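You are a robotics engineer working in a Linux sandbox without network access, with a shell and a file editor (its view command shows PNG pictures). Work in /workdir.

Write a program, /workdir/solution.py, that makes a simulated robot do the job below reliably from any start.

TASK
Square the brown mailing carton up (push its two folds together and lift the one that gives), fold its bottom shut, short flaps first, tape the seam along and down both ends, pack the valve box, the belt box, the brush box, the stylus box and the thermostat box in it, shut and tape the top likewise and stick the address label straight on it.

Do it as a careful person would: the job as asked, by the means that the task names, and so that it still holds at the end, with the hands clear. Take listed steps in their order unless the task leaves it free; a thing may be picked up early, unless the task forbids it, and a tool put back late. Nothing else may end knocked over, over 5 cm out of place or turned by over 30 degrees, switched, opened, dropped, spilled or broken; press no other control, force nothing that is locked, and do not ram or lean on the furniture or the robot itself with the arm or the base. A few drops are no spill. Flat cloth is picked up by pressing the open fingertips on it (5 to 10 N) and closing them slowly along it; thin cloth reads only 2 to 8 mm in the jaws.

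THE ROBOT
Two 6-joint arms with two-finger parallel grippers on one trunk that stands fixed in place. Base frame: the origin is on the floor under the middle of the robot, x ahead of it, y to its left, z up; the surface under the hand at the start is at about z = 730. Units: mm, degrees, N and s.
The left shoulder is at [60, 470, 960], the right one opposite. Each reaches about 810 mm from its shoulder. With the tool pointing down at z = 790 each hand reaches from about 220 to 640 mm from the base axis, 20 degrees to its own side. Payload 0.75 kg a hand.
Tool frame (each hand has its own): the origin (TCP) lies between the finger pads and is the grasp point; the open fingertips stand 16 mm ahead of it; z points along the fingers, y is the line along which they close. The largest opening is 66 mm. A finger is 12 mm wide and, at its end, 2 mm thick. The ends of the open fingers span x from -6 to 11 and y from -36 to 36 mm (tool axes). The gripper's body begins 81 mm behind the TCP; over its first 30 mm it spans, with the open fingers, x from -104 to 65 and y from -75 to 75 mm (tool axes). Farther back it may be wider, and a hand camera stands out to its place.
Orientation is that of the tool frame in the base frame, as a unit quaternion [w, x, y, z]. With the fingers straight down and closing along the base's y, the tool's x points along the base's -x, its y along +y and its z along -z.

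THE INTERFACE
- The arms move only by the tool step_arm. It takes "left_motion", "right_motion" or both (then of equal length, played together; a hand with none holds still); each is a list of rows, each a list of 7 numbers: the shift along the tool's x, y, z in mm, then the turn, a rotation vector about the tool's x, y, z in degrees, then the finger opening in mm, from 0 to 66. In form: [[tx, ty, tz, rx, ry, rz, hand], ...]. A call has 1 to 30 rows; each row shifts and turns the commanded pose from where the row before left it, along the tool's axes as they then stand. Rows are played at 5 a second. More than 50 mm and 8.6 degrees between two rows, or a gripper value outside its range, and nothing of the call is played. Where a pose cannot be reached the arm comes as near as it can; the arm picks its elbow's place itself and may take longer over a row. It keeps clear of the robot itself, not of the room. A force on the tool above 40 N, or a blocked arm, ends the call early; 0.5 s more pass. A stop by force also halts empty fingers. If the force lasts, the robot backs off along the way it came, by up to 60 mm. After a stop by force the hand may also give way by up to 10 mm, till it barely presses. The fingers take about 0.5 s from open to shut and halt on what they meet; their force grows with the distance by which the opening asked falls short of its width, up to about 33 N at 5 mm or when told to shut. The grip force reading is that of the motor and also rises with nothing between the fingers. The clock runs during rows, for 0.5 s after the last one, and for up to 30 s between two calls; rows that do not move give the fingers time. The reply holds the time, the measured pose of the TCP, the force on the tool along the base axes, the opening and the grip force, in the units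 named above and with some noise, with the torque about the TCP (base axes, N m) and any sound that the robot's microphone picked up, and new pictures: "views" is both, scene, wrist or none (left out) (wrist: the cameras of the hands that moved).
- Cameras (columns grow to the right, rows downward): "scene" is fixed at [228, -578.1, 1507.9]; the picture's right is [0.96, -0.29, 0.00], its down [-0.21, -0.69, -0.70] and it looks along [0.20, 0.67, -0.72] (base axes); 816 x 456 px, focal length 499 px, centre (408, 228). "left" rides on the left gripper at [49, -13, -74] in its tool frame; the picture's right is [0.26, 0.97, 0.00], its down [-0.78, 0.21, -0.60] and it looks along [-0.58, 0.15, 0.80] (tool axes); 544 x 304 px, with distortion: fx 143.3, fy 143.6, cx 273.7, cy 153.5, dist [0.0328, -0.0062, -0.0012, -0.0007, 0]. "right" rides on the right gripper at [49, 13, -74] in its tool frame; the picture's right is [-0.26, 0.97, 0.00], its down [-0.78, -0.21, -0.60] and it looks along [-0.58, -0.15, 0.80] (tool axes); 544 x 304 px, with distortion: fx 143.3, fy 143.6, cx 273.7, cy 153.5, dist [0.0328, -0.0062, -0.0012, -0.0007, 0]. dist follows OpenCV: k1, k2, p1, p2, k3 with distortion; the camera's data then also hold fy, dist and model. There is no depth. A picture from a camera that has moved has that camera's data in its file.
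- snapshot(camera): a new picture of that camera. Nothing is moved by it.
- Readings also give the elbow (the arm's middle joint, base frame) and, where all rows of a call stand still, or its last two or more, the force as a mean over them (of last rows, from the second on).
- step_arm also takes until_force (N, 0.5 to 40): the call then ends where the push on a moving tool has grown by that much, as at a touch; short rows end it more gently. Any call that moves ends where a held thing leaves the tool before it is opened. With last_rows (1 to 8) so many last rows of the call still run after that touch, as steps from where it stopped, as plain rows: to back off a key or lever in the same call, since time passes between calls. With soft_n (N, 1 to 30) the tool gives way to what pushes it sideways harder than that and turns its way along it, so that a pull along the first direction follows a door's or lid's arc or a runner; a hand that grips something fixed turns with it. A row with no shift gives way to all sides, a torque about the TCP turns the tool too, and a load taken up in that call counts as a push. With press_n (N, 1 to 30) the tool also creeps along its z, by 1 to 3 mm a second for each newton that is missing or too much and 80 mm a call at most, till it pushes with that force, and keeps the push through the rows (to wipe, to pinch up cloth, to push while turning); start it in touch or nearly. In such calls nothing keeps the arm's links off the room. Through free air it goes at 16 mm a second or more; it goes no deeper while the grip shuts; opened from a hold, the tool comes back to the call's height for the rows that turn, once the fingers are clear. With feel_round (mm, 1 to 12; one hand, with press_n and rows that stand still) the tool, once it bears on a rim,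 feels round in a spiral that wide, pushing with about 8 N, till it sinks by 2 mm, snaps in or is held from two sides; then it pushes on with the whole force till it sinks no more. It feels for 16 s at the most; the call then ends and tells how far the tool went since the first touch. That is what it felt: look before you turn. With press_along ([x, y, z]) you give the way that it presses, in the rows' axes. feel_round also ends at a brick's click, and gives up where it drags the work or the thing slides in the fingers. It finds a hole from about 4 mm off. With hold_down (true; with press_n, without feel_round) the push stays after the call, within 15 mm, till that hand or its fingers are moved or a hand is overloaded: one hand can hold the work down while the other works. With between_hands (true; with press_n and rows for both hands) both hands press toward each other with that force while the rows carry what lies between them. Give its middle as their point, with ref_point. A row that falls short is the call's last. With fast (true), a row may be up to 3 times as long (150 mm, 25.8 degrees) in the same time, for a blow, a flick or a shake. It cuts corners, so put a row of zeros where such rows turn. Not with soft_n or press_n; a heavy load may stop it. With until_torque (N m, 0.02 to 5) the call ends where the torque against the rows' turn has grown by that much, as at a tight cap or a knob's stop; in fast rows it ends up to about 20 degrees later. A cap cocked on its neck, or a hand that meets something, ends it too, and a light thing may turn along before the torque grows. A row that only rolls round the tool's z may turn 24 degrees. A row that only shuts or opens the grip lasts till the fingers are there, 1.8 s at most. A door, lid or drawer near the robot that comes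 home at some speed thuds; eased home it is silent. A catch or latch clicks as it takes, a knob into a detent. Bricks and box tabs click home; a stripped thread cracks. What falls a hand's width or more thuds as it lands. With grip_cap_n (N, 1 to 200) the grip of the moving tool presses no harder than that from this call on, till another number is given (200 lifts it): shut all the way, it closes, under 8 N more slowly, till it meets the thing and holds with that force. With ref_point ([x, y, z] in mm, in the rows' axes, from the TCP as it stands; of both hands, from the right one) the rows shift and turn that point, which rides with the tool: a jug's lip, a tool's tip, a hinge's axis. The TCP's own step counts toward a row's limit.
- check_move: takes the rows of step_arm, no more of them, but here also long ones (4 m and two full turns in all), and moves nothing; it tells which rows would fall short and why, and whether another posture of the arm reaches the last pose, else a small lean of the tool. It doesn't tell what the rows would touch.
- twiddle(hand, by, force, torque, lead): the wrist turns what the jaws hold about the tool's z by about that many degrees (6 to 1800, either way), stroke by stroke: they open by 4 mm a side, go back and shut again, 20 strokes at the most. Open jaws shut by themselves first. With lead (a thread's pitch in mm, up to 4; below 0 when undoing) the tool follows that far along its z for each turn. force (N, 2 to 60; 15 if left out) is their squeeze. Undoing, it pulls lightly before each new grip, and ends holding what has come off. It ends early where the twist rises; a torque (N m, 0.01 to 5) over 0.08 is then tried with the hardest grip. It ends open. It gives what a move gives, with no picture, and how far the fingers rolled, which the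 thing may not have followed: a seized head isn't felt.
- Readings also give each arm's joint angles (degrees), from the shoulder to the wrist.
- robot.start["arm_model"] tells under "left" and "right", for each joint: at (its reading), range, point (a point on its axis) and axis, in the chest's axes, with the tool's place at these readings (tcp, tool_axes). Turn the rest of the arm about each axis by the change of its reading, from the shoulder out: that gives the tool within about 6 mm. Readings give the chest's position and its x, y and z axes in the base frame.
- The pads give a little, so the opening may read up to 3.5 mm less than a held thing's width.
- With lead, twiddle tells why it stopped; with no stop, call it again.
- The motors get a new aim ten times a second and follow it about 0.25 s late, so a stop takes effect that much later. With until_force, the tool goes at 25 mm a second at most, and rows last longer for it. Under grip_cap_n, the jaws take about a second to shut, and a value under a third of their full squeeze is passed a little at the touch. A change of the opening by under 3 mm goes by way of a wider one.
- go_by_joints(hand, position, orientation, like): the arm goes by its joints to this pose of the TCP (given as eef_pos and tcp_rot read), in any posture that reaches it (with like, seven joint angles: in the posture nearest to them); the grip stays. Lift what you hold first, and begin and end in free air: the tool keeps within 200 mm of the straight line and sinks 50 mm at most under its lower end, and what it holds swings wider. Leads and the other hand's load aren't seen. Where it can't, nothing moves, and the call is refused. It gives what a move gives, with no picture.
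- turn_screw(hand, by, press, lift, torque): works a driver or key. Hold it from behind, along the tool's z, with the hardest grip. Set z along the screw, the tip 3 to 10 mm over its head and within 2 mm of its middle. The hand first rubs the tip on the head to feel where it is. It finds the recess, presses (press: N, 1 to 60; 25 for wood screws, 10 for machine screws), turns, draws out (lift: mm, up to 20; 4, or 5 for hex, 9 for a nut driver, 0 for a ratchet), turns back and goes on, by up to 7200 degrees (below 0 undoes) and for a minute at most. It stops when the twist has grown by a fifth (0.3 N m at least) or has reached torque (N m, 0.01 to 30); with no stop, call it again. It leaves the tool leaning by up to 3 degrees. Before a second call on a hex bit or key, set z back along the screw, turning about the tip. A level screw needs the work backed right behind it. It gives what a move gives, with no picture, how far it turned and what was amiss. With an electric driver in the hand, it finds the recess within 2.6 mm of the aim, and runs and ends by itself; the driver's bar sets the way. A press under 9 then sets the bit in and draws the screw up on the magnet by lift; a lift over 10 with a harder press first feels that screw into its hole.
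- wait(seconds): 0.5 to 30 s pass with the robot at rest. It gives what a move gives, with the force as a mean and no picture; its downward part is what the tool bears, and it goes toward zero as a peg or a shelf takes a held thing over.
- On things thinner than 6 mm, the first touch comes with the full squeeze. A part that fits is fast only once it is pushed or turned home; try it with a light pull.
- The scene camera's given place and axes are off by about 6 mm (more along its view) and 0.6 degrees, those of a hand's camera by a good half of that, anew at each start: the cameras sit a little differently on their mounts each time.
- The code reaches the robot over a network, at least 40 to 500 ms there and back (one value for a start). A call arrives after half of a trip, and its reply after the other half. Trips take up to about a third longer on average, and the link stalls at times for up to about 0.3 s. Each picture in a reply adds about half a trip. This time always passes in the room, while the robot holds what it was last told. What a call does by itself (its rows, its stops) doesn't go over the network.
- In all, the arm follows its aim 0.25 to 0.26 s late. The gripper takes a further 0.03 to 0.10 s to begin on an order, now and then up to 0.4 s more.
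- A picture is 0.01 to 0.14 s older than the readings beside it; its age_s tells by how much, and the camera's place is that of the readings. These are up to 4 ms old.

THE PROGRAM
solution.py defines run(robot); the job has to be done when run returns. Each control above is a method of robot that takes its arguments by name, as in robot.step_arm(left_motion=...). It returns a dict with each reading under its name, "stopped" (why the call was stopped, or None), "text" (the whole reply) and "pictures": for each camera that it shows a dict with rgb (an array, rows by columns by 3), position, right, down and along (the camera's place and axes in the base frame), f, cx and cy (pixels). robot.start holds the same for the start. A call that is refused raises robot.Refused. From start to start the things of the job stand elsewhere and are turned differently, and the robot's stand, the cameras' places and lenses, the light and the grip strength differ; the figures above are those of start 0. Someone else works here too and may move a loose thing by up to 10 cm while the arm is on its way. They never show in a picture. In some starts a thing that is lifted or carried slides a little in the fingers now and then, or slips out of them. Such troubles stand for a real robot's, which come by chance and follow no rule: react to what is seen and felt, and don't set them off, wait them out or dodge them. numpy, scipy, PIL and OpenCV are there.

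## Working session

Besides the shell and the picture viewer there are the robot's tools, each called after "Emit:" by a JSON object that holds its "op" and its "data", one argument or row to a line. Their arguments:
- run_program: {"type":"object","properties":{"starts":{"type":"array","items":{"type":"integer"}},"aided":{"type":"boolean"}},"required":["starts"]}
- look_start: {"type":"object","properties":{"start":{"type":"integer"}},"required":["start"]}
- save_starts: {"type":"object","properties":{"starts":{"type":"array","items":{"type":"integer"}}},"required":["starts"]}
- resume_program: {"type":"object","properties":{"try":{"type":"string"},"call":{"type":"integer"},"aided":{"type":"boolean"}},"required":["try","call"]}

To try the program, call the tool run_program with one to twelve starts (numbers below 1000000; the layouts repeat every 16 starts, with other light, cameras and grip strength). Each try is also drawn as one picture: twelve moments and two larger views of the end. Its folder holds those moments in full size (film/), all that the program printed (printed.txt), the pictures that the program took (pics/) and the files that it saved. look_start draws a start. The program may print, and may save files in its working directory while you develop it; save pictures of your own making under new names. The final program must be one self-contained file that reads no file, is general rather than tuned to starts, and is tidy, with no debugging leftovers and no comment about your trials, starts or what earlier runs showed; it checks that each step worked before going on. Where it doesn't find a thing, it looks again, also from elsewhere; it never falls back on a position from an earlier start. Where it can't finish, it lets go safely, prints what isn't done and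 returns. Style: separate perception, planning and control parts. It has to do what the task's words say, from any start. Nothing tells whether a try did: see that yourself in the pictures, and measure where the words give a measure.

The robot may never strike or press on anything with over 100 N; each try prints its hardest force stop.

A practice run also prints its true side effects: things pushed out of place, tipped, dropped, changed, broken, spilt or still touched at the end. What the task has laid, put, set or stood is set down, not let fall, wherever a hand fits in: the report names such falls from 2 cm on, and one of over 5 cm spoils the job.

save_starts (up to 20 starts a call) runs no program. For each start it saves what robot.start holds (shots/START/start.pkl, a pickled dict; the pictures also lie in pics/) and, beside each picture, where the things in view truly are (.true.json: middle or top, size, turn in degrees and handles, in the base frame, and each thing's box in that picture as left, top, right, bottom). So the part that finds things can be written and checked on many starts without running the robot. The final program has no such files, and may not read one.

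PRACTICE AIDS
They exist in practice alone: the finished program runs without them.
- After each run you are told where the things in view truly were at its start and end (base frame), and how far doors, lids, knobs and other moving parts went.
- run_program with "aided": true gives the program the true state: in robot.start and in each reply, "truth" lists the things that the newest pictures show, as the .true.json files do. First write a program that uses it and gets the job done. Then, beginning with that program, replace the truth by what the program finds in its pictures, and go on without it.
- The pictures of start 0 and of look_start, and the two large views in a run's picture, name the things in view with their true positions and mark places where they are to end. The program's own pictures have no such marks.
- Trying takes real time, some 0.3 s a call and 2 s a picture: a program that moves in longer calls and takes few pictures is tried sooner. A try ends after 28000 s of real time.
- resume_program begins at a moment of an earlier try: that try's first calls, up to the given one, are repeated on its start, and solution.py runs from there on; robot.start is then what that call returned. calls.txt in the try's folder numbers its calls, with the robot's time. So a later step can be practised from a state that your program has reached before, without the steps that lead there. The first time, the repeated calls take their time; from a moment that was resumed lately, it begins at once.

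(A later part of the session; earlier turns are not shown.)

```bash
cd /workdir; cat src/d2_moves.py
```

```text
# ======================================================================================
# Planning, part 2: the steps of the job, as way points in the frames of the things
# ======================================================================================

HANDS = {'left': -1, 'right': 1}        # the end of the carton at which each hand works
PARK = {'left': vec(-20, -25, 95, 0, 80, 0), 'right': vec(-15, -25, 95, 0, 80, 0)}

# Where each box goes in the carton (u, v), how far along it the fingers hold it, and the pitch that fits the hand in.
SLOTS = {'valve': (-50, 36, 20, 96), 'belt': (54, 32, 18, 98), 'brush': (-60, -36, 16, 101),
         'stylus': (64, -36, 12, 105), 'thermostat': (5, -36, 0, 79)}

TIP_EDGE = vec(-6, 0, 16)
GUN_TO_TOOL = pointing(0, 90, 180)
GUN_GRIP, GUN_ROLLER, GUN_RIM, GUN_MASS = vec(-44, -17.5, 22), vec(141, -48, 29), vec(141, -48, 0), vec(25, 0, 29)
GUN_READY = vec(0, -25, 105, 0, -10, 0)
GUN_BULK = np.vstack([drum(38, 11, 52, (4, 54))[::3], block((-157, 153), (-60, -6), (4, 54))])


def on_gun(point):
    """A point of the held tape gun, in the tool's frame."""
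    return (point - GUN_GRIP) @ GUN_TO_TOOL


def pinch_height(size):
    return size[2] - min(size[2] - 9, 18)


def ease(hand, way):
    """How far, in degrees, the arm stays from its stops and from being straight at this way point."""
    return max((min(q[4], q[2] - 35, (JOINT_HIGH - q).min(), (q - JOINT_LOW).min()) for q in postures(hand, way.tcp, way.R)), default=-99)


class Moves:
    """The hands' motions for each step, given where the things are."""

    def __init__(self, body, room):
        self.body, self.room, self.gun_path = body, room, None

    def travel(self, grip=None, **goals):
        for leg in self.room.route({hand: arm.q for hand, arm in self.body.arms.items()}, goals):
            self.body.swing(grip, **leg)

    def carrying(self, hand, mass=0.0, centre=np.zeros(3), points=np.zeros((0, 3))):
        self.body.arms[hand].load, self.room.carried[hand] = (mass, centre), points

    def approach(self, grip=None, wrist_up=(), **ways):
        """Swings to way points in free air; the hands named in `wrist_up` bend their wrists the other way."""
        goals = {}
        for hand, way in ways.items():
            found = [q for q in postures(hand, way.tcp, way.R) if (q[4] < 0) == (hand in wrist_up)]
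            if not found:
                raise Trouble(f'the {hand} hand cannot reach {way.p.round()}')
            goals[hand] = found[0]
        self.travel(grip, **goals)

    def park(self, *hands):
        self.travel(**{hand: PARK[hand] for hand in hands or HANDS})

    def withdraw(self):
        """After a mishap: both hands go back along their fingers and up, and start afresh from there."""
        for hand in HANDS:
            for back, up in (12, 8), (0, 50), (0, 50), (0, 50), (0, 50), (0, 50):
                now = self.body.aim(hand)
                if now.p[2] < TABLE_Z + 310:
                    try:
                        self.body.move(**{hand: now.moved(up * Z - back * now.R[:, 2])}, speed=20)
                    except Trouble:
                        continue
            self.body.anchor(hand)

    def both(self, make, *specs, hands=HANDS, **options):
        self.body.move(**{hand: [make(HANDS[hand], *spec) for spec in specs] for hand in hands}, **options)

    def enter(self, make, *spec, hands=HANDS, wrist_up=()):
        self.approach(make(1, *spec).grip, wrist_up, **{hand: make(HANDS[hand], *spec) for hand in hands})

    def gaze(self, aside=0, distance=260, pitch=58, **targets):
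        """Points the hand cameras, fingers shut, at these points: from the shoulders' side, or from `aside` of it."""
        ways = {}
        for hand, target in targets.items():
            yaw = bearing(target - shoulder(hand)) - SIDE[hand] * aside
            options = (Way(target - distance * R[:, 2], R) for R in (pointing(yaw, pitch + more) for more in (0, -10, 10, -20, 20, 30)))
            ways[hand] = max(options, key=lambda way: min(ease(hand, way), 12))
        self.approach(0, **ways)
        self.body.wait(0.5)

    # ---- the flat carton; its frame is in its middle and its folds lie 190 mm to either side ----

    def slide_flat(self, flat, goal, last_look):
        """Presses on the flat carton with both hands and draws it over the table."""
        def finger(end, place, z, push=0.0, drag=NO_FORCE):
            way = place.way((100 * end - 30, 0, z), pointing(90 + 90 * end, 66), 0)
            return way.moved(push=drag - push * Z)

        via = self.room.detour(flat, goal)
        self.enter(finger, flat, 150)
        self.both(finger, (flat, 35))
        self.body.settle('left', 'right', within=3)
        last_look()
        self.both(finger, (flat, 12), (flat, 9, 4), speed=8)
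        for start, end in (flat, via), (via, goal):
            drag = 2.2 * (end.origin - start.origin) / max(start.gap(end), 15)
            self.both(finger, (start, 9, 4, drag), (end, 9, 4, drag), (end, 9, 4, drag), speed=10, turn=3)
        self.both(finger, (goal, 9, 4), (goal, 14), speed=10)
        self.both(finger, (goal, 150))

    def square_up(self, flat, last_look):
        """The left hand backs the left fold, the right one pushes and lifts the right fold. It takes it well past upright,
        since the creases spring back."""
        def backstop(u, z, pitch, push=NO_FORCE):
            return flat.way((u, 0, z), pointing(0, pitch), 60, push, TIP_EDGE)

        def pusher(u, z, pitch, push=NO_FORCE):
            return flat.way((u, 0, z), pointing(180, pitch), 60, push, TIP_EDGE)

        def backing(angle, force):
            pitch = np.interp(angle, (25, 90), (75, 45))
            return backstop(-194, 12 * cos_sin(pitch)[0], pitch, vec(0.4 * force, 0, -4))

        def raising(angle, push=NO_FORCE):
            c, s = cos_sin(angle)
            return pusher(18 + 162 * c, 4 + 160 * s, np.interp(angle, (20, 70, 100, 140), (65, 55, 55, 68)), push)

        body = self.body
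        self.approach(60, left=backstop(-200, 170, 75), right=pusher(210, 170, 65))
        body.move(left=backstop(-200, 22, 75), right=pusher(210, 22, 65))
        body.settle('left', 'right')
        last_look()
        body.move(left=[backstop(-193, 3, 75, -5 * Z)] * 2, right=[pusher(208, 7.5, 65), pusher(189, 7.5, 65)], speed=5)
        self.mark('touch')
        body.move(left=[backing(0, f) for f in (5, 8, 8, 10)], speed=4,
                  right=[pusher(186, z, 65, -f * X) for z, f in ((7.5, 5), (7.5, 8), (16, 8), (22, 10))])
        self.mark('lift')
        arc = ((12, 10), (25, 7), (40, 4), (60, 2), (80, 1), (92, 1))
        body.move(left=[backing(*step) for step in arc], right=[raising(angle, -f * X) for angle, f in arc], speed=8, turn=4)
        body.move(right=raising(96, vec(-1, 0, -4)))
        self.mark('up')
        body.move(left=[backstop(-225, 40, 50), backstop(-290, 230, 50)])
        body.move(right=[raising(angle, -4 * Z) for angle in (110, 125, 140)], speed=8)
        body.wait(6)
        self.mark('bent')
        body.move(right=[raising(angle) for angle in (125, 105, 85, 65)], speed=10)
        body.move(right=pusher(160, 260, 58), speed=20)

    # ---- carrying the carton between both hands ----

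    @staticmethod
    def clasp(spot, grip, spins, lift=0.2):
        """Way points of both hands' open fingertips on a spot of the end walls."""
        def make(end, centre, yaw, roll, pitches, gap, squeeze):
            G, R = rz(yaw) @ rx(roll), pointing(90 + 90 * end, pitches[end > 0], spins[end > 0])
            return Way(centre + G @ (spot + end * (113.5 + gap) * X), G @ R,
                       grip, -end * squeeze * G[:, 0] + lift / 2 * squeeze * Z, FINGERTIP)
        return make

    def stand_on_head(self, tube, goal):
        """Lifts the lying tube by its end walls and stands it on its top flaps."""
        hands = self.clasp(vec(0, -23, 5), 40, (0, 0))
        start, end = tube.origin + 83.5 * Z, goal.origin + 131.5 * Z
        middle = vec(*(start + end)[:2] / 2, 905)
        low, level = (20, 25), (0, 0)
        self.enter(hands, start + 130 * Z, tube.yaw, 0, low, 45, 0, wrist_up=['left'])
        self.both(hands, (start, tube.yaw, 0, low, 25, 0))
        self.body.settle('left', 'right', within=3)
        self.both(hands, (start, tube.yaw, 0, low, 0, 0), (start, tube.yaw, 0, low, 0, 7), speed=6)
        self.both(hands, (start + 50 * Z, tube.yaw, 0, low, 0, 7), (middle, (tube.yaw + goal.yaw) / 2, -45, (0, 0), 0, 7),
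                  (end + 30 * Z, goal.yaw, -90, level, 0, 7), speed=15, turn=5)
        self.both(hands, (end - 2 * Z, goal.yaw, -90, level, 0, 7), speed=5)
        self.both(hands, (end - 2 * Z, goal.yaw, -90, level, 0, 0), (end, goal.yaw, -90, level, 25, 0), speed=8)
        self.both(hands, (end + 130 * Z, goal.yaw, -90, level, 35, 0))

    def turn_over(self, carton, goal):
        """Lifts the carton off its top flaps and sets it down on its taped bottom."""
        hands = self.clasp(vec(0, 0, -10), 60, (0, 180))
        start, end = carton.origin + 131.5 * Z, goal.origin + 52.5 * Z
        middle = vec(*(start + end)[:2] / 2, 950)
        low, level, steep = (15, 35), (0, 0), (-48, -42)
        self.enter(hands, start + 80 * Z, carton.yaw, 0, (5, 30), 30, 0, wrist_up=['left'])
        self.both(hands, (start, carton.yaw, 0, low, 22, 0))
        self.body.settle('left', 'right', within=3)
        self.both(hands, (start, carton.yaw, 0, low, 0, 0), (start, carton.yaw, 0, low, 0, 7), speed=6)
        self.both(hands, (start + 30 * Z, carton.yaw, 0, (10, 30), 0, 7), (middle, goal.yaw, 0, level, 0, 7),
                  (middle, goal.yaw, 90, level, 0, 7), (middle, goal.yaw, 180, level, 0, 7),
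                  (end + 25 * Z, goal.yaw, 180, steep, 0, 7), speed=15, turn=5)
        self.both(hands, (end - 2 * Z, goal.yaw, 180, steep, 0, 7), speed=5)
        self.both(hands, (end - 2 * Z, goal.yaw, 180, steep, 0, 0), (end, goal.yaw, 180, steep, 30, 0), speed=8)
        self.both(hands, (end + 150 * Z, goal.yaw, 180, steep, 45, 0))

    def carry(self, carton, goal, loaded):
        """Moves the standing carton by its end walls: the empty one just clear of the table, the loaded one sliding."""
        hands = self.clasp(np.zeros(3), 60, (0, 0), 0.1 if loaded else 0.2)
        height, lift, pitches, squeeze = (66, 0, (32, 54), 6) if loaded else (140, 12, (22, 48), 7)
        start, end = carton.origin + height * Z, goal.origin + height * Z
        self.enter(hands, start + 110 * Z, carton.yaw, 0, (10, 45), 35, 0, wrist_up=['left'])
        self.both(hands, (start, carton.yaw, 0, pitches, 22, 0))
        self.body.settle('left', 'right', within=3)
        self.both(hands, (start, carton.yaw, 0, pitches, 0, 0), (start, carton.yaw, 0, pitches, 0, squeeze), speed=6)
        self.both(hands, (start + lift * Z, carton.yaw, 0, pitches, 0, squeeze), (end + lift * Z, goal.yaw, 0, pitches, 0, squeeze),
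                  speed=10, turn=3)
        self.both(hands, (end - 2 * Z, goal.yaw, 0, pitches, 0, squeeze), (end - 2 * Z, goal.yaw, 0, pitches, 0, 0), speed=5)
        self.both(hands, (end, goal.yaw, 0, pitches, 15, 0), speed=8)
        self.both(hands, (end + 90 * Z, goal.yaw, 0, (10, 45), 25, 0))

    # ---- flaps; `rim` has its origin in the middle of the opening, level with the long flaps' hinges ----

    def flare_long_flaps(self, rim):
        """Bends both long flaps outward, which makes room for the hands between them."""
        def finger(end, v, z, push=NO_FORCE):
            return rim.way((-12 - 10 * end, -end * v, z), pointing(90 + 90 * end, 58, 90 + 90 * end), 0, push)

        def on_flap(end, angle, push):
            c, s = cos_sin(angle)
            return finger(end, 81.5 + 58 * s - 4 * c, 58 * c + 4 * s, push * vec(0, -end * c, -s))

        self.enter(finger, 60, 105)
        self.both(finger, (60, 58), speed=20)
        self.both(on_flap, (0, 0), (25, 1), (50, 1.5), (75, 2), (95, 2), speed=10)
        self.body.wait(3)
        self.mark('flared')
        self.both(on_flap, (70, 0), (40, 0), speed=15)
        self.both(finger, (100, 110))

    def fold_short_flaps(self, rim, loaded):
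        """Folds both short flaps far beyond level and holds them there, so that they spring back to about level.
        In the loaded carton the tall boxes stop the left one early."""
        def finger(end, u, z, pitch, push=NO_FORCE):
            return rim.way((end * u, 0, z), rx(12 * (end > 0)) @ pointing(90 + 90 * end, pitch, 90 + 90 * end), 30, push)

        def on_flap(end, angle, push):
            angle = min(angle, 130) if loaded and end < 0 else angle
            c, s = cos_sin(angle)
            return finger(end, 111.5 - 50 * s + 5 * c, -3.5 + 50 * c + 5 * s, np.interp(angle, (0, 90, 140), (60, 68, 76)),
                          -push * vec(end * c, 0, s))

        self.enter(finger, 145, 110, 60)
        self.both(finger, (135, 50, 60), speed=20)
        self.body.settle('left', 'right', within=3)
        self.both(on_flap, (0, 0), (30, 1.5), (60, 2.5), (90, 3), (115, 3.5), (145, 4), speed=9)
        self.body.wait(9)
        self.mark('short')
        self.both(on_flap, (90, 0), (55, 0), speed=15)
        self.both(finger, (110, 115, 60))

    def fold_long_flaps(self, rim, loaded):
        """Lifts the flared long flaps and creases them shut; they spring about half way back.
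        On the loaded carton the left hand first lies across its short flap, and the hands take turns."""
        def finger(end, v, z, push=NO_FORCE):
            return rim.way((-10 + 20 * loaded * (end > 0), -end * v, z), pointing(85 + 85 * end, 50, 90 + 90 * end), 0, push)

        def on_flap(end, angle, push):
            c, s = cos_sin(angle)
            v, z = (87 - 81 * s, 81 * c - 27) if angle < 0 else (81.5 - 48 * s + 5 * c, 48 * c + 5 * s)
            return finger(end, v, z, push * vec(0, end * c, -s))

        def across(z, push=0.0):
            return rim.way((-72, 28, z), pointing(0, 25), 0, -push * Z)

        if loaded:
            self.approach(0, left=across(115))
            self.body.move(left=[across(35), across(-6, 3), across(-8, 12)], speed=10)
        for hands in (['right'], ['left']) if loaded else (HANDS,):
            if hands == ['left']:
                self.body.move(left=[across(30), across(115)])
            self.enter(finger, 175, 90, hands=hands)
            self.both(finger, (175, 13), hands=hands, speed=20)
            self.both(on_flap, (-65, 0), (-45, 0), (-20, 1), (0, 1.5), (30, 2), (60, 2.5), (90, 3), (98, 6 + 3 * loaded), hands=hands, speed=11)
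            self.mark('long')
        self.body.wait(8)
        self.both(on_flap, (70, 0), (30, 0), speed=15)
        self.both(finger, (90, 100))

    def hold_shut(self, rim):
        """The left hand presses both long flaps down, a finger on either side of the seam."""
        def astride(z, push=0.0):
            return rim.way((-50, 0, z), pointing(-15, 60), 66, -push * Z)

        self.approach(66, left=astride(100))
        self.body.settle('left')
        self.body.move(left=[astride(60), astride(8, 5), astride(6, 12)], speed=10)

    # ---- the boxes ----

    def pick(self, name, box, size, last_look):
        """Takes a box across its width, and tells the jaws' width after lifting it. `size` is the box's as it lies."""
        body, (along, pitch) = self.body, SLOTS[name][2:]

        def grasp(place, height=None):
            return place.way((along, 0, height or pinch_height(size)), pointing(0, pitch))

        box = max((box.shifted(0, 0, 0, turn=turn) for turn in range(0, 360, 90 if size[0] == size[1] else 180)),
                  key=lambda place: min(ease('left', grasp(place)), ease('left', grasp(place, 180))))
        self.approach(min(size[1] + 24, 66), left=grasp(box, 180))
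        body.move(left=grasp(box, 62))
        body.settle('left')
        box = last_look(box)
        body.move(left=[grasp(box, size[2] + 8), grasp(box)], speed=12)
        body.move(left=grasp(box).moved(grip=0), still=2)
        self.carrying('left', 0.1, points=block((-75, 75), (-30, 30), [45]))
        body.move(left=grasp(box, 180))
        return body.width('left')

    def stow(self, name, size, carton):
        """Sets the held box down in its slot."""
        body, (u, v, along, pitch) = self.body, SLOTS[name]
        slot, turn = carton.shifted(u, v, 11), rx(8 * np.sign(v)) @ rz(180 * (u > 20))

        def over(height):
            return slot.way(turn @ vec(along, 0, pinch_height(size)) + height * Z, turn @ pointing(0, pitch))

        self.approach(left=over(195))
        body.move(left=over(150))
        body.settle('left')
        body.move(left=over(30), speed=20)
        self.mark(name)
        body.move(left=over(0), speed=8)
        self.carrying('left')
        body.move(left=over(0).moved(grip=min(size[1] + 10, 66)), still=2)
        body.move(left=over(190), speed=25)

    # ---- the tape gun ----

    @staticmethod
    def tipping(gun, q):
        """Steps that raise the gun's handle while its roller rests on the table, which spares the grip its weight,
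        and steps that then lift the gun."""
        steps, start = [], q
        for share, lift in [(k / 14, 0) for k in range(1, 15)] + [(1, z) for z in (4, 9, 16, 25, 45, 70, 100, 135)]:
            q = vec(*q[:3], start[3] + 55 * share, start[4] + (88 - start[4]) * share, start[5])
            for _ in range(8):
                points, axes, tcp, R = chain('right', q)
                rim = tcp + R @ on_gun(GUN_RIM)
                miss = gun.point(*GUN_RIM) - 25 * share * X + (lift + 12 * np.hypot(*R[2, :2])) * Z - rim
                q[:3] += np.degrees(np.linalg.solve(np.cross(axes[:3], rim - points[:3]).T, miss))
            steps.append((q, Way(*forward('right', q))))
        return steps[:14], steps[13:]

    def gun_grasp(self, gun):
        """The grasp on the handle, and the gun's place once held: turned a little where the wrist's roll would run out."""
        for twist in sorted(range(-12, 13), key=abs):
            held = gun.shifted(*GUN_GRIP, turn=twist).shifted(*-GUN_GRIP)
            grasp = held.way(GUN_GRIP, GUN_TO_TOOL, at=np.zeros(3))
            q = inverse('right', grasp.tcp, grasp.R)
            if q is not None and q[4] > 0 and abs(q[5] - self.body.arms['right'].offset[5]) < 172:
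                return grasp, held
        raise Trouble('the tape gun is out of reach')

    def take_gun(self, gun, last_look):
        body, arm = self.body, self.body.arms['right']
        grasp, held = self.gun_grasp(gun)
        self.approach(45, right=grasp.moved(130 * Z))
        body.move(right=grasp.moved(60 * Z))
        body.settle('right')
        last_look()
        body.move(right=grasp, speed=12)
        body.move(right=grasp.moved(grip=0), still=2)
        tip, lift = self.tipping(held, arm.q)
        self.gun_path = tip, lift = [(arm.q, grasp)] + tip, lift
        self.carrying('right', 0.3)
        body.play({'right': tip[1:]})
        self.carrying('right', 0.45, on_gun(GUN_MASS), on_gun(GUN_BULK))
        body.play({'right': lift})
        body.swing(right=vec(0, -25, 105, arm.q[3], 0, arm.q[5]))
        body.swing(right=GUN_READY)

    def put_gun_back(self):
        body, (tip, lift) = self.body, self.gun_path
        aloft = lift[-1][0]
        self.travel(right=GUN_READY)
        body.swing(right=vec(0, -25, 105, aloft[3], 0, aloft[5]))
        body.swing(right=aloft)
        body.play({'right': lift[::-1]})
        self.carrying('right', 0.3)
        body.play({'right': tip[::-1]})
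        self.carrying('right')
        body.move(right=body.aim('right').moved(grip=45), still=2)
        body.move(right=body.aim('right').moved(110 * Z), speed=20)

    def tape(self, rim, down=9.0):
        """One strip up the right wall, along the seam and down the left wall, while the left hand holds the carton.
        Tells whether the strip was heard to run in one piece."""
        body, trim, nose = self.body, np.zeros(3), on_gun(GUN_ROLLER)

        def roller(u, z, lean, along=0.0, down=0.0):
            c, s = cos_sin(lean)
            R = np.array([[s, c, 0], [0, 0, -1], [-c, s, 0]])
            return rim.way(trim + (u, 0, z + 1.5), R @ GUN_TO_TOOL, push=vec(along, 0, -down), at=nose)

        def roll(*specs, speed=5, until=lambda u, z: True, nudge=(0, 0), tries=5):
            for _ in range(tries):
                body.move(right=[roller(*spec) for spec in specs], speed=speed, turn=4)
                u, v, z = rim.local(body.where('right', nose).p)
                self.mark(f'{specs[-1]} {u:.0f} {v:.0f} {z - 1.5:.0f} {trim} {body.width("right")} {body.reply.get("heard")} {body.force("right")}')
                trim[1] = np.clip(trim[1] - 0.6 * v, -25, 25)
                if until(u, z - 1.5):
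                    return
                trim[[0, 2]] += nudge
                specs = specs[-1:]
            raise Trouble('the tape gun does not get round the corner')

        def aside(z, push=0.0):
            return rim.way((-35, 58, z), pointing(-45, 45), 0, -push * Z)

        ready = roller(180, 50, -8)
        self.travel(right=inverse('right', ready.tcp, ready.R, body.arms['right'].q))
        body.move(right=roller(152, -20, -8))
        body.move(right=roller(148, -50, -8), speed=10)
        body.settle('right', within=3)
        body.sounds.clear()
        free = body.width('right')
        roll((126, -50, -8, -5.5))
        roll((126, -25, -8, -5.5), speed=6)
        roll((126, -6, -8, -5.5), until=lambda u, z: z > -14, nudge=(0, 6))
        roll((126, -2, -8, -1), (126, 22, -8, -1), until=lambda u, z: z > 14, nudge=(0, 6), speed=7)
        roll((100, 20, -8, -1), until=lambda u, z: u < 104 and body.width('right') < free + 0.7, nudge=(-5, 3))
        trim[[0, 2]] = 0
        roll((96, 12, -8, -1, down), (60, 12, -6, -1, down), speed=7, until=lambda u, z: z > 0, tries=1)
        roll((20, 12, -5, -1, down), speed=8)
        body.move(left=[body.aim('left').moved(25 * Z), aside(30)], speed=15)
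        body.move(left=aside(2, 10), speed=8)
        roll((-30, 12, 0, -0.5, down), speed=8)
        roll((-65, 12, 17, 0, down - 1), speed=6)
        roll((-95, 12, 35, 0, down - 2), speed=6)
        roll((-112, 12, 44, 0, 4), (-126, 4, 51, 0, 2), (-128, -10, 53, 0, 2.5), speed=4,
             until=lambda u, z: u < -118 and z < 0, nudge=(-7, -3))
        trim[0] = 0
        roll((-126, -10, 53, 5, 2.5), speed=4)
        roll((-126, -32, 53, 5, 3), speed=6)
        roll((-126, -52, 53, 5, 3), speed=6, until=lambda u, z: z < -45, nudge=(0, -7))
        whole = 'snap' not in body.sounds and body.sounds.count('rip') >= 5
        body.sounds.clear()
        for z, lean, along in (-60, 32, 4), (-62, 22, 3):
            if 'snap' not in body.sounds:
                roll((-126, z, lean, along, 3), speed=3)
        trim[:] = 0
        body.move(right=[roller(-150, -58, 30), roller(-160, 30, 20), roller(-100, 70, 0)], speed=15)
        body.move(left=[aside(30), aside(110)])
        return whole

    def face_ends(self, rim):
        """Points the hand cameras at the end walls."""
        self.approach(0, **{hand: rim.way((195 * end, 0, 30), pointing(90 + 90 * end, 55)) for hand, end in HANDS.items()})
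        self.body.wait(0.5)

    # ---- the label ----

    def take_label(self, label, last_look):
        """Pinches the end that overhangs the feeder and peels the label off. Its first axis points away from that end."""
        def tab(x, z, grip=None):
            return label.way((x - 57, 0, z), pointing(0, 20, 90), grip)

        self.approach(30, right=tab(-30, 90))
        self.body.move(right=tab(-15, 2), speed=20)
        self.body.settle('right')
        last_look()
        self.body.move(right=[tab(14, 2), tab(14, 2, 0)], speed=8, still=2)
        self.body.move(right=[tab(19, 25), tab(29, 55)], speed=4)
        self.body.move(right=tab(20, 130), speed=12)
        self.carrying('right', points=block((-40, 40), (-100, 100), (20, 110)))

    def lay_label(self, spot):
        """Lands the label's free end and rolls it down, so that its middle comes to `spot`."""
        body = self.body

        def pinch(u, z, grip=None):
            return spot.way((u, 0, z), pointing(180, 28, 90), grip)

        def finger(z, push=0.0):
            return spot.way((-20, 0, z), pointing(0, 50), 0, -push * Z)

        self.approach(right=pinch(19, 110))
        body.move(right=pinch(19, 78), speed=12)
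        body.settle('right')
        self.mark('a')
        body.move(right=pinch(19, 60), speed=3)
        self.mark('b')
        body.move(right=[pinch(-57 + np.sqrt(98 ** 2 - z ** 2), z) for z in (50, 40, 30, 20, 10, 6)], speed=4)
        self.mark('c')
        self.approach(0, left=finger(60))
        body.move(left=[finger(15), finger(4, 8)], speed=8)
        self.mark('d')
        body.move(right=[pinch(41, 7, 6), pinch(41, 7, 6)], still=2)
        body.move(right=[pinch(72, 10), pinch(95, 40)], speed=4)
        self.carrying('right')
        self.mark('e')
        body.move(left=finger(50), right=pinch(110, 80))

    def rub_label(self, label):
        """Both hands stroke the label from its middle outward, lane by lane; their pulls on the carton cancel."""
        def finger(end, u, v, z, push=0.0):
            return label.way((end * u, v, z), pointing(90 + 90 * end, 47), 0, -push * Z)

        self.enter(finger, 60, 0, 70)
        self.both(finger, (26, 0, 20))
        self.body.settle('left', 'right')
        for v in 0, -26, 26:
            self.both(finger, (26, v, 12), (26, v, 2, 5), (50, v, 2, 5), (50, v, 12), speed=8)
        self.both(finger, (70, 0, 80))

    def mark(self, name):
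        pass
```

```bash
cd /workdir; cat src/a_geometry.py src/b_control.py
```

```text
import numpy as np
import cv2
from scipy.spatial import ConvexHull
from scipy.spatial.transform import Rotation


# ======================================================================================
# Geometry and kinematics (mm, degrees, N; base frame unless told otherwise)
# ======================================================================================

def vec(*a):
    return np.array(a, float)


X, Y, Z = np.eye(3)


def unit(v):
    return np.asarray(v, float) / np.linalg.norm(v)


def cos_sin(angle):
    return np.cos(np.radians(angle)), np.sin(np.radians(angle))


def heading(angle):
    return vec(*cos_sin(angle), 0)


def bearing(v):
    return np.degrees(np.arctan2(v[1], v[0]))


def wrap(angle, period=360.0):
    return (angle + period / 2) % period - period / 2


def rx(angle):
    c, s = cos_sin(angle)
    return np.array([[1, 0, 0], [0, c, -s], [0, s, c]])


def ry(angle):
    c, s = cos_sin(angle)
    return np.array([[c, 0, s], [0, 1, 0], [-s, 0, c]])


def rz(angle):
    c, s = cos_sin(angle)
    return np.array([[c, -s, 0], [s, c, 0], [0, 0, 1]])


def rot(rotvec):
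    return cv2.Rodrigues(np.radians(np.asarray(rotvec, float)))[0]


def rotvec(R):
    return Rotation.from_matrix(R).as_rotvec(degrees=True)


def cross(a, b):
    return vec(a[1] * b[2] - a[2] * b[1], a[2] * b[0] - a[0] * b[2], a[0] * b[1] - a[1] * b[0])


def pointing(yaw, pitch, roll=0.0):
    """Tool axes with the fingers toward `yaw`, `pitch` below level; at roll 0 they close sideways."""
    return rz(yaw) @ ry(90 + pitch) @ rz(roll)


SIDE = {'left': 1, 'right': -1}
JOINT_LOW = vec(-175, -104, 2, -175, -105, -175)
JOINT_HIGH = vec(175, 70, 178, 175, 126, 175)
JOINT_SIGN = {'left': vec(-1, 1, 1, -1, 1, -1), 'right': np.ones(6)}
UPPER_ARM, FOREARM, WRIST_TO_TCP = vec(60, 0, 300), 300.0, 200.0


def shoulder(hand):
    return vec(60, 470 * SIDE[hand], 960)


def chain(hand, q):
    """Points and directions of the six joint axes, and the tool pose."""
    R1 = rz(q[0])
    R2 = R1 @ ry(q[1])
    R3 = R2 @ ry(q[2])
    R4 = R3 @ rz(q[3])
    R6 = R4 @ ry(q[4]) @ rz(q[5])
    base = shoulder(hand)
    elbow = base + R2 @ UPPER_ARM
    wrist = elbow + FOREARM * R3[:, 2]
    points = np.array([base, base, elbow, wrist, wrist, wrist])
    axes = np.array([Z, R1[:, 1], R1[:, 1], R3[:, 2], R4[:, 1], R6[:, 2]])
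    return points, axes, wrist + WRIST_TO_TCP * R6[:, 2], R6


def forward(hand, q):
    return chain(hand, q)[2:]


def postures(hand, p, R):
    """All joint vectors (elbow up) that put the tool at this pose."""
    w = p - WRIST_TO_TCP * R[:, 2] - shoulder(hand)
    upper, d = np.linalg.norm(UPPER_ARM), np.linalg.norm(w)
    if not 60 < d < upper + FOREARM - 1:
        return []
    crook = np.degrees(np.arctan2(UPPER_ARM[0], UPPER_ARM[2]))
    q1 = bearing(w)
    q2 = np.degrees(np.arctan2(np.hypot(w[0], w[1]), w[2])
                    - np.arccos((upper ** 2 + d ** 2 - FOREARM ** 2) / (2 * upper * d))) - crook
    q3 = 180 + crook - np.degrees(np.arccos((upper ** 2 + FOREARM ** 2 - d ** 2) / (2 * upper * FOREARM)))
    M = (rz(q1) @ ry(q2 + q3)).T @ R
    found = []
    for s in (1, -1):
        q = vec(q1, q2, q3, bearing(s * M[:2, 2]), s * np.degrees(np.arccos(np.clip(M[2, 2], -1, 1))),
                bearing((-s * M[2, 0], s * M[2, 1])))
        if (q >= JOINT_LOW).all() and (q <= JOINT_HIGH).all():
            found.append(q)
    return found


def inverse(hand, p, R, near=vec(0, 0, 90, 0, 60, 0)):
    return min(postures(hand, p, R), key=lambda q: np.abs(q - near)[3:].sum(), default=None)


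def read_pose(reply, hand):
    w, x, y, z = reply[hand + '_tcp_rot']
    return vec(*reply[hand + '_eef_pos']), Rotation.from_quat([x, y, z, w]).as_matrix()


def read_joints(reply, hand):
    coarse = vec(*reply[hand + '_joint angles'])[[0, 1, 3, 4, 5, 6]] * JOINT_SIGN[hand]
    fine = inverse(hand, *read_pose(reply, hand), coarse)
    return fine if fine is not None and np.abs(fine - coarse).max() < 1 else coarse
# ======================================================================================
# Control: true poses and wanted forces are turned into rows for the soft, sagging arms
# ======================================================================================

STIFFNESS = np.radians(vec(43, 265, 227, 10, 37, 10.4))     # N m per degree of each joint
FRICTION = vec(0.22, 0.57, 0.45, 0.17, 0.11, 0.33)          # degrees by which a joint stops short
UNCARRIED = (0.7, 0.8, 0.1)                                 # kg that sag at elbow, wrist and hand
FINGERTIP = vec(0, 0, 16)
NO_FORCE = np.zeros(3)


class Trouble(Exception):
    """A step did not come off."""


class Way:
    """A way point: the tool's point `at` goes to `p` and pushes there with the force `push`."""

    def __init__(self, p, R, grip=None, push=NO_FORCE, at=np.zeros(3)):
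        self.R, self.grip, self.push, self.at = R, grip, np.asarray(push, float), at
        self.p = np.asarray(p, float)

    def point(self, at):
        return self.p + self.R @ (at - self.at)

    def toward(self, goal, share):
        start = self.point(goal.at)
        return Way(start + share * (goal.p - start), self.R @ rot(share * rotvec(self.R.T @ goal.R)),
                   goal.grip, self.push + share * (goal.push - self.push), goal.at)

    def moved(self, shift=NO_FORCE, grip=None, push=NO_FORCE):
        return Way(self.p + shift, self.R, grip, push, self.at)

    @property
    def tcp(self):
        return self.p - self.R @ self.at


class Place:
    """Where a thing stands: its origin and the way its first axis points."""

    def __init__(self, origin, yaw):
        self.origin, self.yaw, self.R = np.asarray(origin, float), float(yaw), rz(yaw)

    def point(self, *local):
        return self.origin + self.R @ vec(*local)

    def local(self, point):
        return (point - self.origin) @ self.R

    def shifted(self, *local, turn=0.0):
        return Place(self.point(*local), self.yaw + turn)

    def toward(self, other, share):
        return Place(self.origin + share * (other.origin - self.origin), self.yaw + share * wrap(other.yaw - self.yaw))

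    def gap(self, other, radius=100.0):
        """By how much a point `radius` from the origin differs, at most, between the two places."""
        return np.linalg.norm((self.origin - other.origin)[:2]) + radius * abs(np.radians(wrap(self.yaw - other.yaw)))

    def way(self, local, R, grip=None, push=NO_FORCE, at=FINGERTIP):
        return Way(self.point(*local), self.R @ R, grip, self.R @ push, at)


class Arm:
    """One arm's calibration, what it was last told, and the model of its sag and friction."""

    def __init__(self, hand):
        self.hand = hand
        self.offset = np.zeros(6)       # true joint angles less the read ones
        self.bias = np.zeros(6)         # what the sag model was seen to miss
        self.drag = np.zeros(6)         # the way in which each joint last slid
        self.load = (0.0, np.zeros(3))  # mass and centre of what the hand carries
        self.grip = 66.0
        self.q = self.aim = self.command = None

    def lead(self, q, way, drag):
        """By how much the motors must be told to go beyond q to get there and push as wanted."""
        points, axes, tcp, R = chain(self.hand, q)
        loads = [(points[2], 9.81 * UNCARRIED[0] * Z, 2), (points[3], 9.81 * UNCARRIED[1] * Z, 3),
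                 (tcp - 100 * R[:, 2], 9.81 * UNCARRIED[2] * Z, 6),
                 (tcp + R @ self.load[1], 9.81 * self.load[0] * Z, 6), (tcp + R @ way.at, way.push, 6)]
        torque = np.zeros(6)
        for place, force, joints in loads:
            torque[:joints] += (np.cross(place - points, force) * axes).sum(1)[:joints] / 1000
        return torque / STIFFNESS + drag * FRICTION + self.bias

    def rows(self, steps):
        """Rows for a list of (joint angles, way point), each with the state that it leaves."""
        q, drag, command, grip, out = self.q, self.drag, self.command, self.grip, []
        for q_next, way in steps:
            drag = np.clip(drag + (q_next - q) / 0.25, -1, 1)
            q, grip = q_next, grip if way.grip is None else float(way.grip)
            p, R = forward(self.hand, q - self.offset + self.lead(q, way, drag))
            shift, turn = command[1].T @ (p - command[0]), rotvec(command[1].T @ R)
            shift *= min(1, 49.5 / max(np.linalg.norm(shift), 1e-9))
            turn *= min(1, 8.5 / max(np.linalg.norm(turn), 1e-9))
            command = (command[0] + command[1] @ shift, command[1] @ rot(turn))
            out.append(([float(v) for v in (*shift, *turn, grip)], (q, way, drag, command, grip)))
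        return out

    def solve(self, ways):
        q, steps = self.q, []
        for way in ways:
            q_next = inverse(self.hand, way.tcp, way.R, q)
            if q_next is None or np.abs(q_next - q).max() > 45:
                raise Trouble(f'the {self.hand} hand cannot reach {way.p.round()}')
            q = q_next
            steps.append((q, way))
        return steps


class Body:
    """Both arms and the link to the robot."""

    def __init__(self, robot):
        self.robot, self.reply = robot, robot.start
        self.arms = {hand: Arm(hand) for hand in SIDE}
        self.sounds = []

    def joints(self, hand):
        return read_joints(self.reply, hand) + self.arms[hand].offset

    def where(self, hand, at=np.zeros(3)):
        """The measured true pose, as a way point of the tool's point `at`."""
        p, R = forward(hand, self.joints(hand))
        return Way(p + R @ at, R, at=at)

    def aim(self, hand):
        return self.arms[hand].aim

    def width(self, hand):
        return self.reply[hand + '_grip_width']

    def force(self, hand):
        return vec(*self.reply.get(hand + '_mean force', self.reply[hand + '_force']))

    def anchor(self, hand, q=None):
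        """Gives the arm an absolute command, so that the rows after it start from a known one."""
        arm = self.arms[hand]
        now = self.joints(hand)
        q = now if q is None else q
        arm.q, arm.aim = q, Way(*forward(hand, q))
        arm.drag, arm.bias = np.clip((q - now) / 0.25, -1, 1), np.zeros(6)
        told = q - arm.offset + arm.lead(q, arm.aim, arm.drag)
        arm.command = p, R = forward(hand, told)
        x, y, z, w = Rotation.from_matrix(R).as_quat()
        like = np.insert(told * JOINT_SIGN[hand], 2, 0.0)
        self.reply = self.robot.go_by_joints(hand=hand, position=p.tolist(), orientation=[w, x, y, z],
                                             like=like.tolist())

    def play(self, steps, still=0, **options):
        """Plays (joint angles, way point) steps of one or both arms together."""
        count = max(len(s) for s in steps.values()) + still
        rows = {hand: self.arms[hand].rows(s + s[-1:] * (count - len(s))) for hand, s in steps.items()}
        for first in range(0, count, 30):
            part = {hand: r[first:first + 30] for hand, r in rows.items()}
            self.reply = self.robot.step_arm(**{hand + '_motion': [row for row, _ in r] for hand, r in part.items()},
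                                             **options)
            self.sounds += self.reply.get('heard', '').replace(',', ' ').split()
            for hand, r in part.items():
                arm = self.arms[hand]
                arm.q, arm.aim, arm.drag, arm.command, arm.grip = r[-1][1]
            if self.reply['stopped']:
                for hand in part:
                    arm = self.arms[hand]
                    arm.q, arm.aim, arm.command = self.joints(hand), self.where(hand), read_pose(self.reply, hand)
                raise Trouble(self.reply['stopped'])

    def move(self, speed=30.0, turn=6.0, still=0, **paths):
        """Straight moves through way points, given by hand; the two hands keep in step."""
        paths = {hand: [w] if isinstance(w, Way) else w for hand, w in paths.items()}
        last = {hand: self.arms[hand].aim for hand in paths}
        fine = {hand: [] for hand in paths}
        for goals in zip(*paths.values()):
            pairs = [(last[hand], goal) for hand, goal in zip(paths, goals)]
            count = max(int(np.ceil(max(np.linalg.norm(b.p - a.point(b.at)) / speed,
                                        np.linalg.norm(b.tcp - a.tcp) / 40,
                                        np.linalg.norm(rotvec(a.R.T @ b.R)) / turn,
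                                        np.linalg.norm(b.push - a.push) / 4, 1e-3))) for a, b in pairs)
            for hand, (a, b) in zip(paths, pairs):
                fine[hand] += [a.toward(b, (i + 1) / count) for i in range(count)]
                last[hand] = b
        self.play({hand: self.arms[hand].solve(ways) for hand, ways in fine.items()}, still)

    def swing(self, grip=None, **goals):
        """Moves in free air, straight in the joints, to joint angles given by hand."""
        count = 1
        while True:
            steps = {}
            for hand, goal in goals.items():
                start = self.arms[hand].q
                path = [start + (goal - start) * i / count for i in range(count + 1)]
                steps[hand] = [(q, Way(*forward(hand, q), grip)) for q in path]
            excess = max(max(np.linalg.norm(b.p - a.p) / 42, np.linalg.norm(rotvec(a.R.T @ b.R)) / 7.5,
                             np.abs(qb - qa).max() / 12)
                         for s in steps.values() for (qa, a), (qb, b) in zip(s, s[1:]))
            if excess <= 1:
                return self.play({hand: s[1:] for hand, s in steps.items()})
            count = max(count + 1, int(count * excess))

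    def wait(self, seconds):
        self.reply = self.robot.wait(seconds=seconds)

    def settle(self, *hands, within=1.5, tries=2):
        """In free air: takes out what the arms are seen to lie off their aims."""
        for _ in range(tries):
            off = [hand for hand in hands
                   if np.linalg.norm(self.where(hand, self.aim(hand).at).p - self.aim(hand).p) > within]
            if not off:
                return
            for hand in off:
                arm = self.arms[hand]
                miss = arm.q - self.joints(hand)
                miss[np.abs(miss) < 0.07] = 0
                arm.bias = np.clip(arm.bias + miss, -4, 4)
                arm.drag = np.where(miss * arm.drag < 0, 0.8 * np.sign(miss), arm.drag)
            self.play({hand: [(self.arms[hand].q, self.aim(hand))] for hand in off})
```

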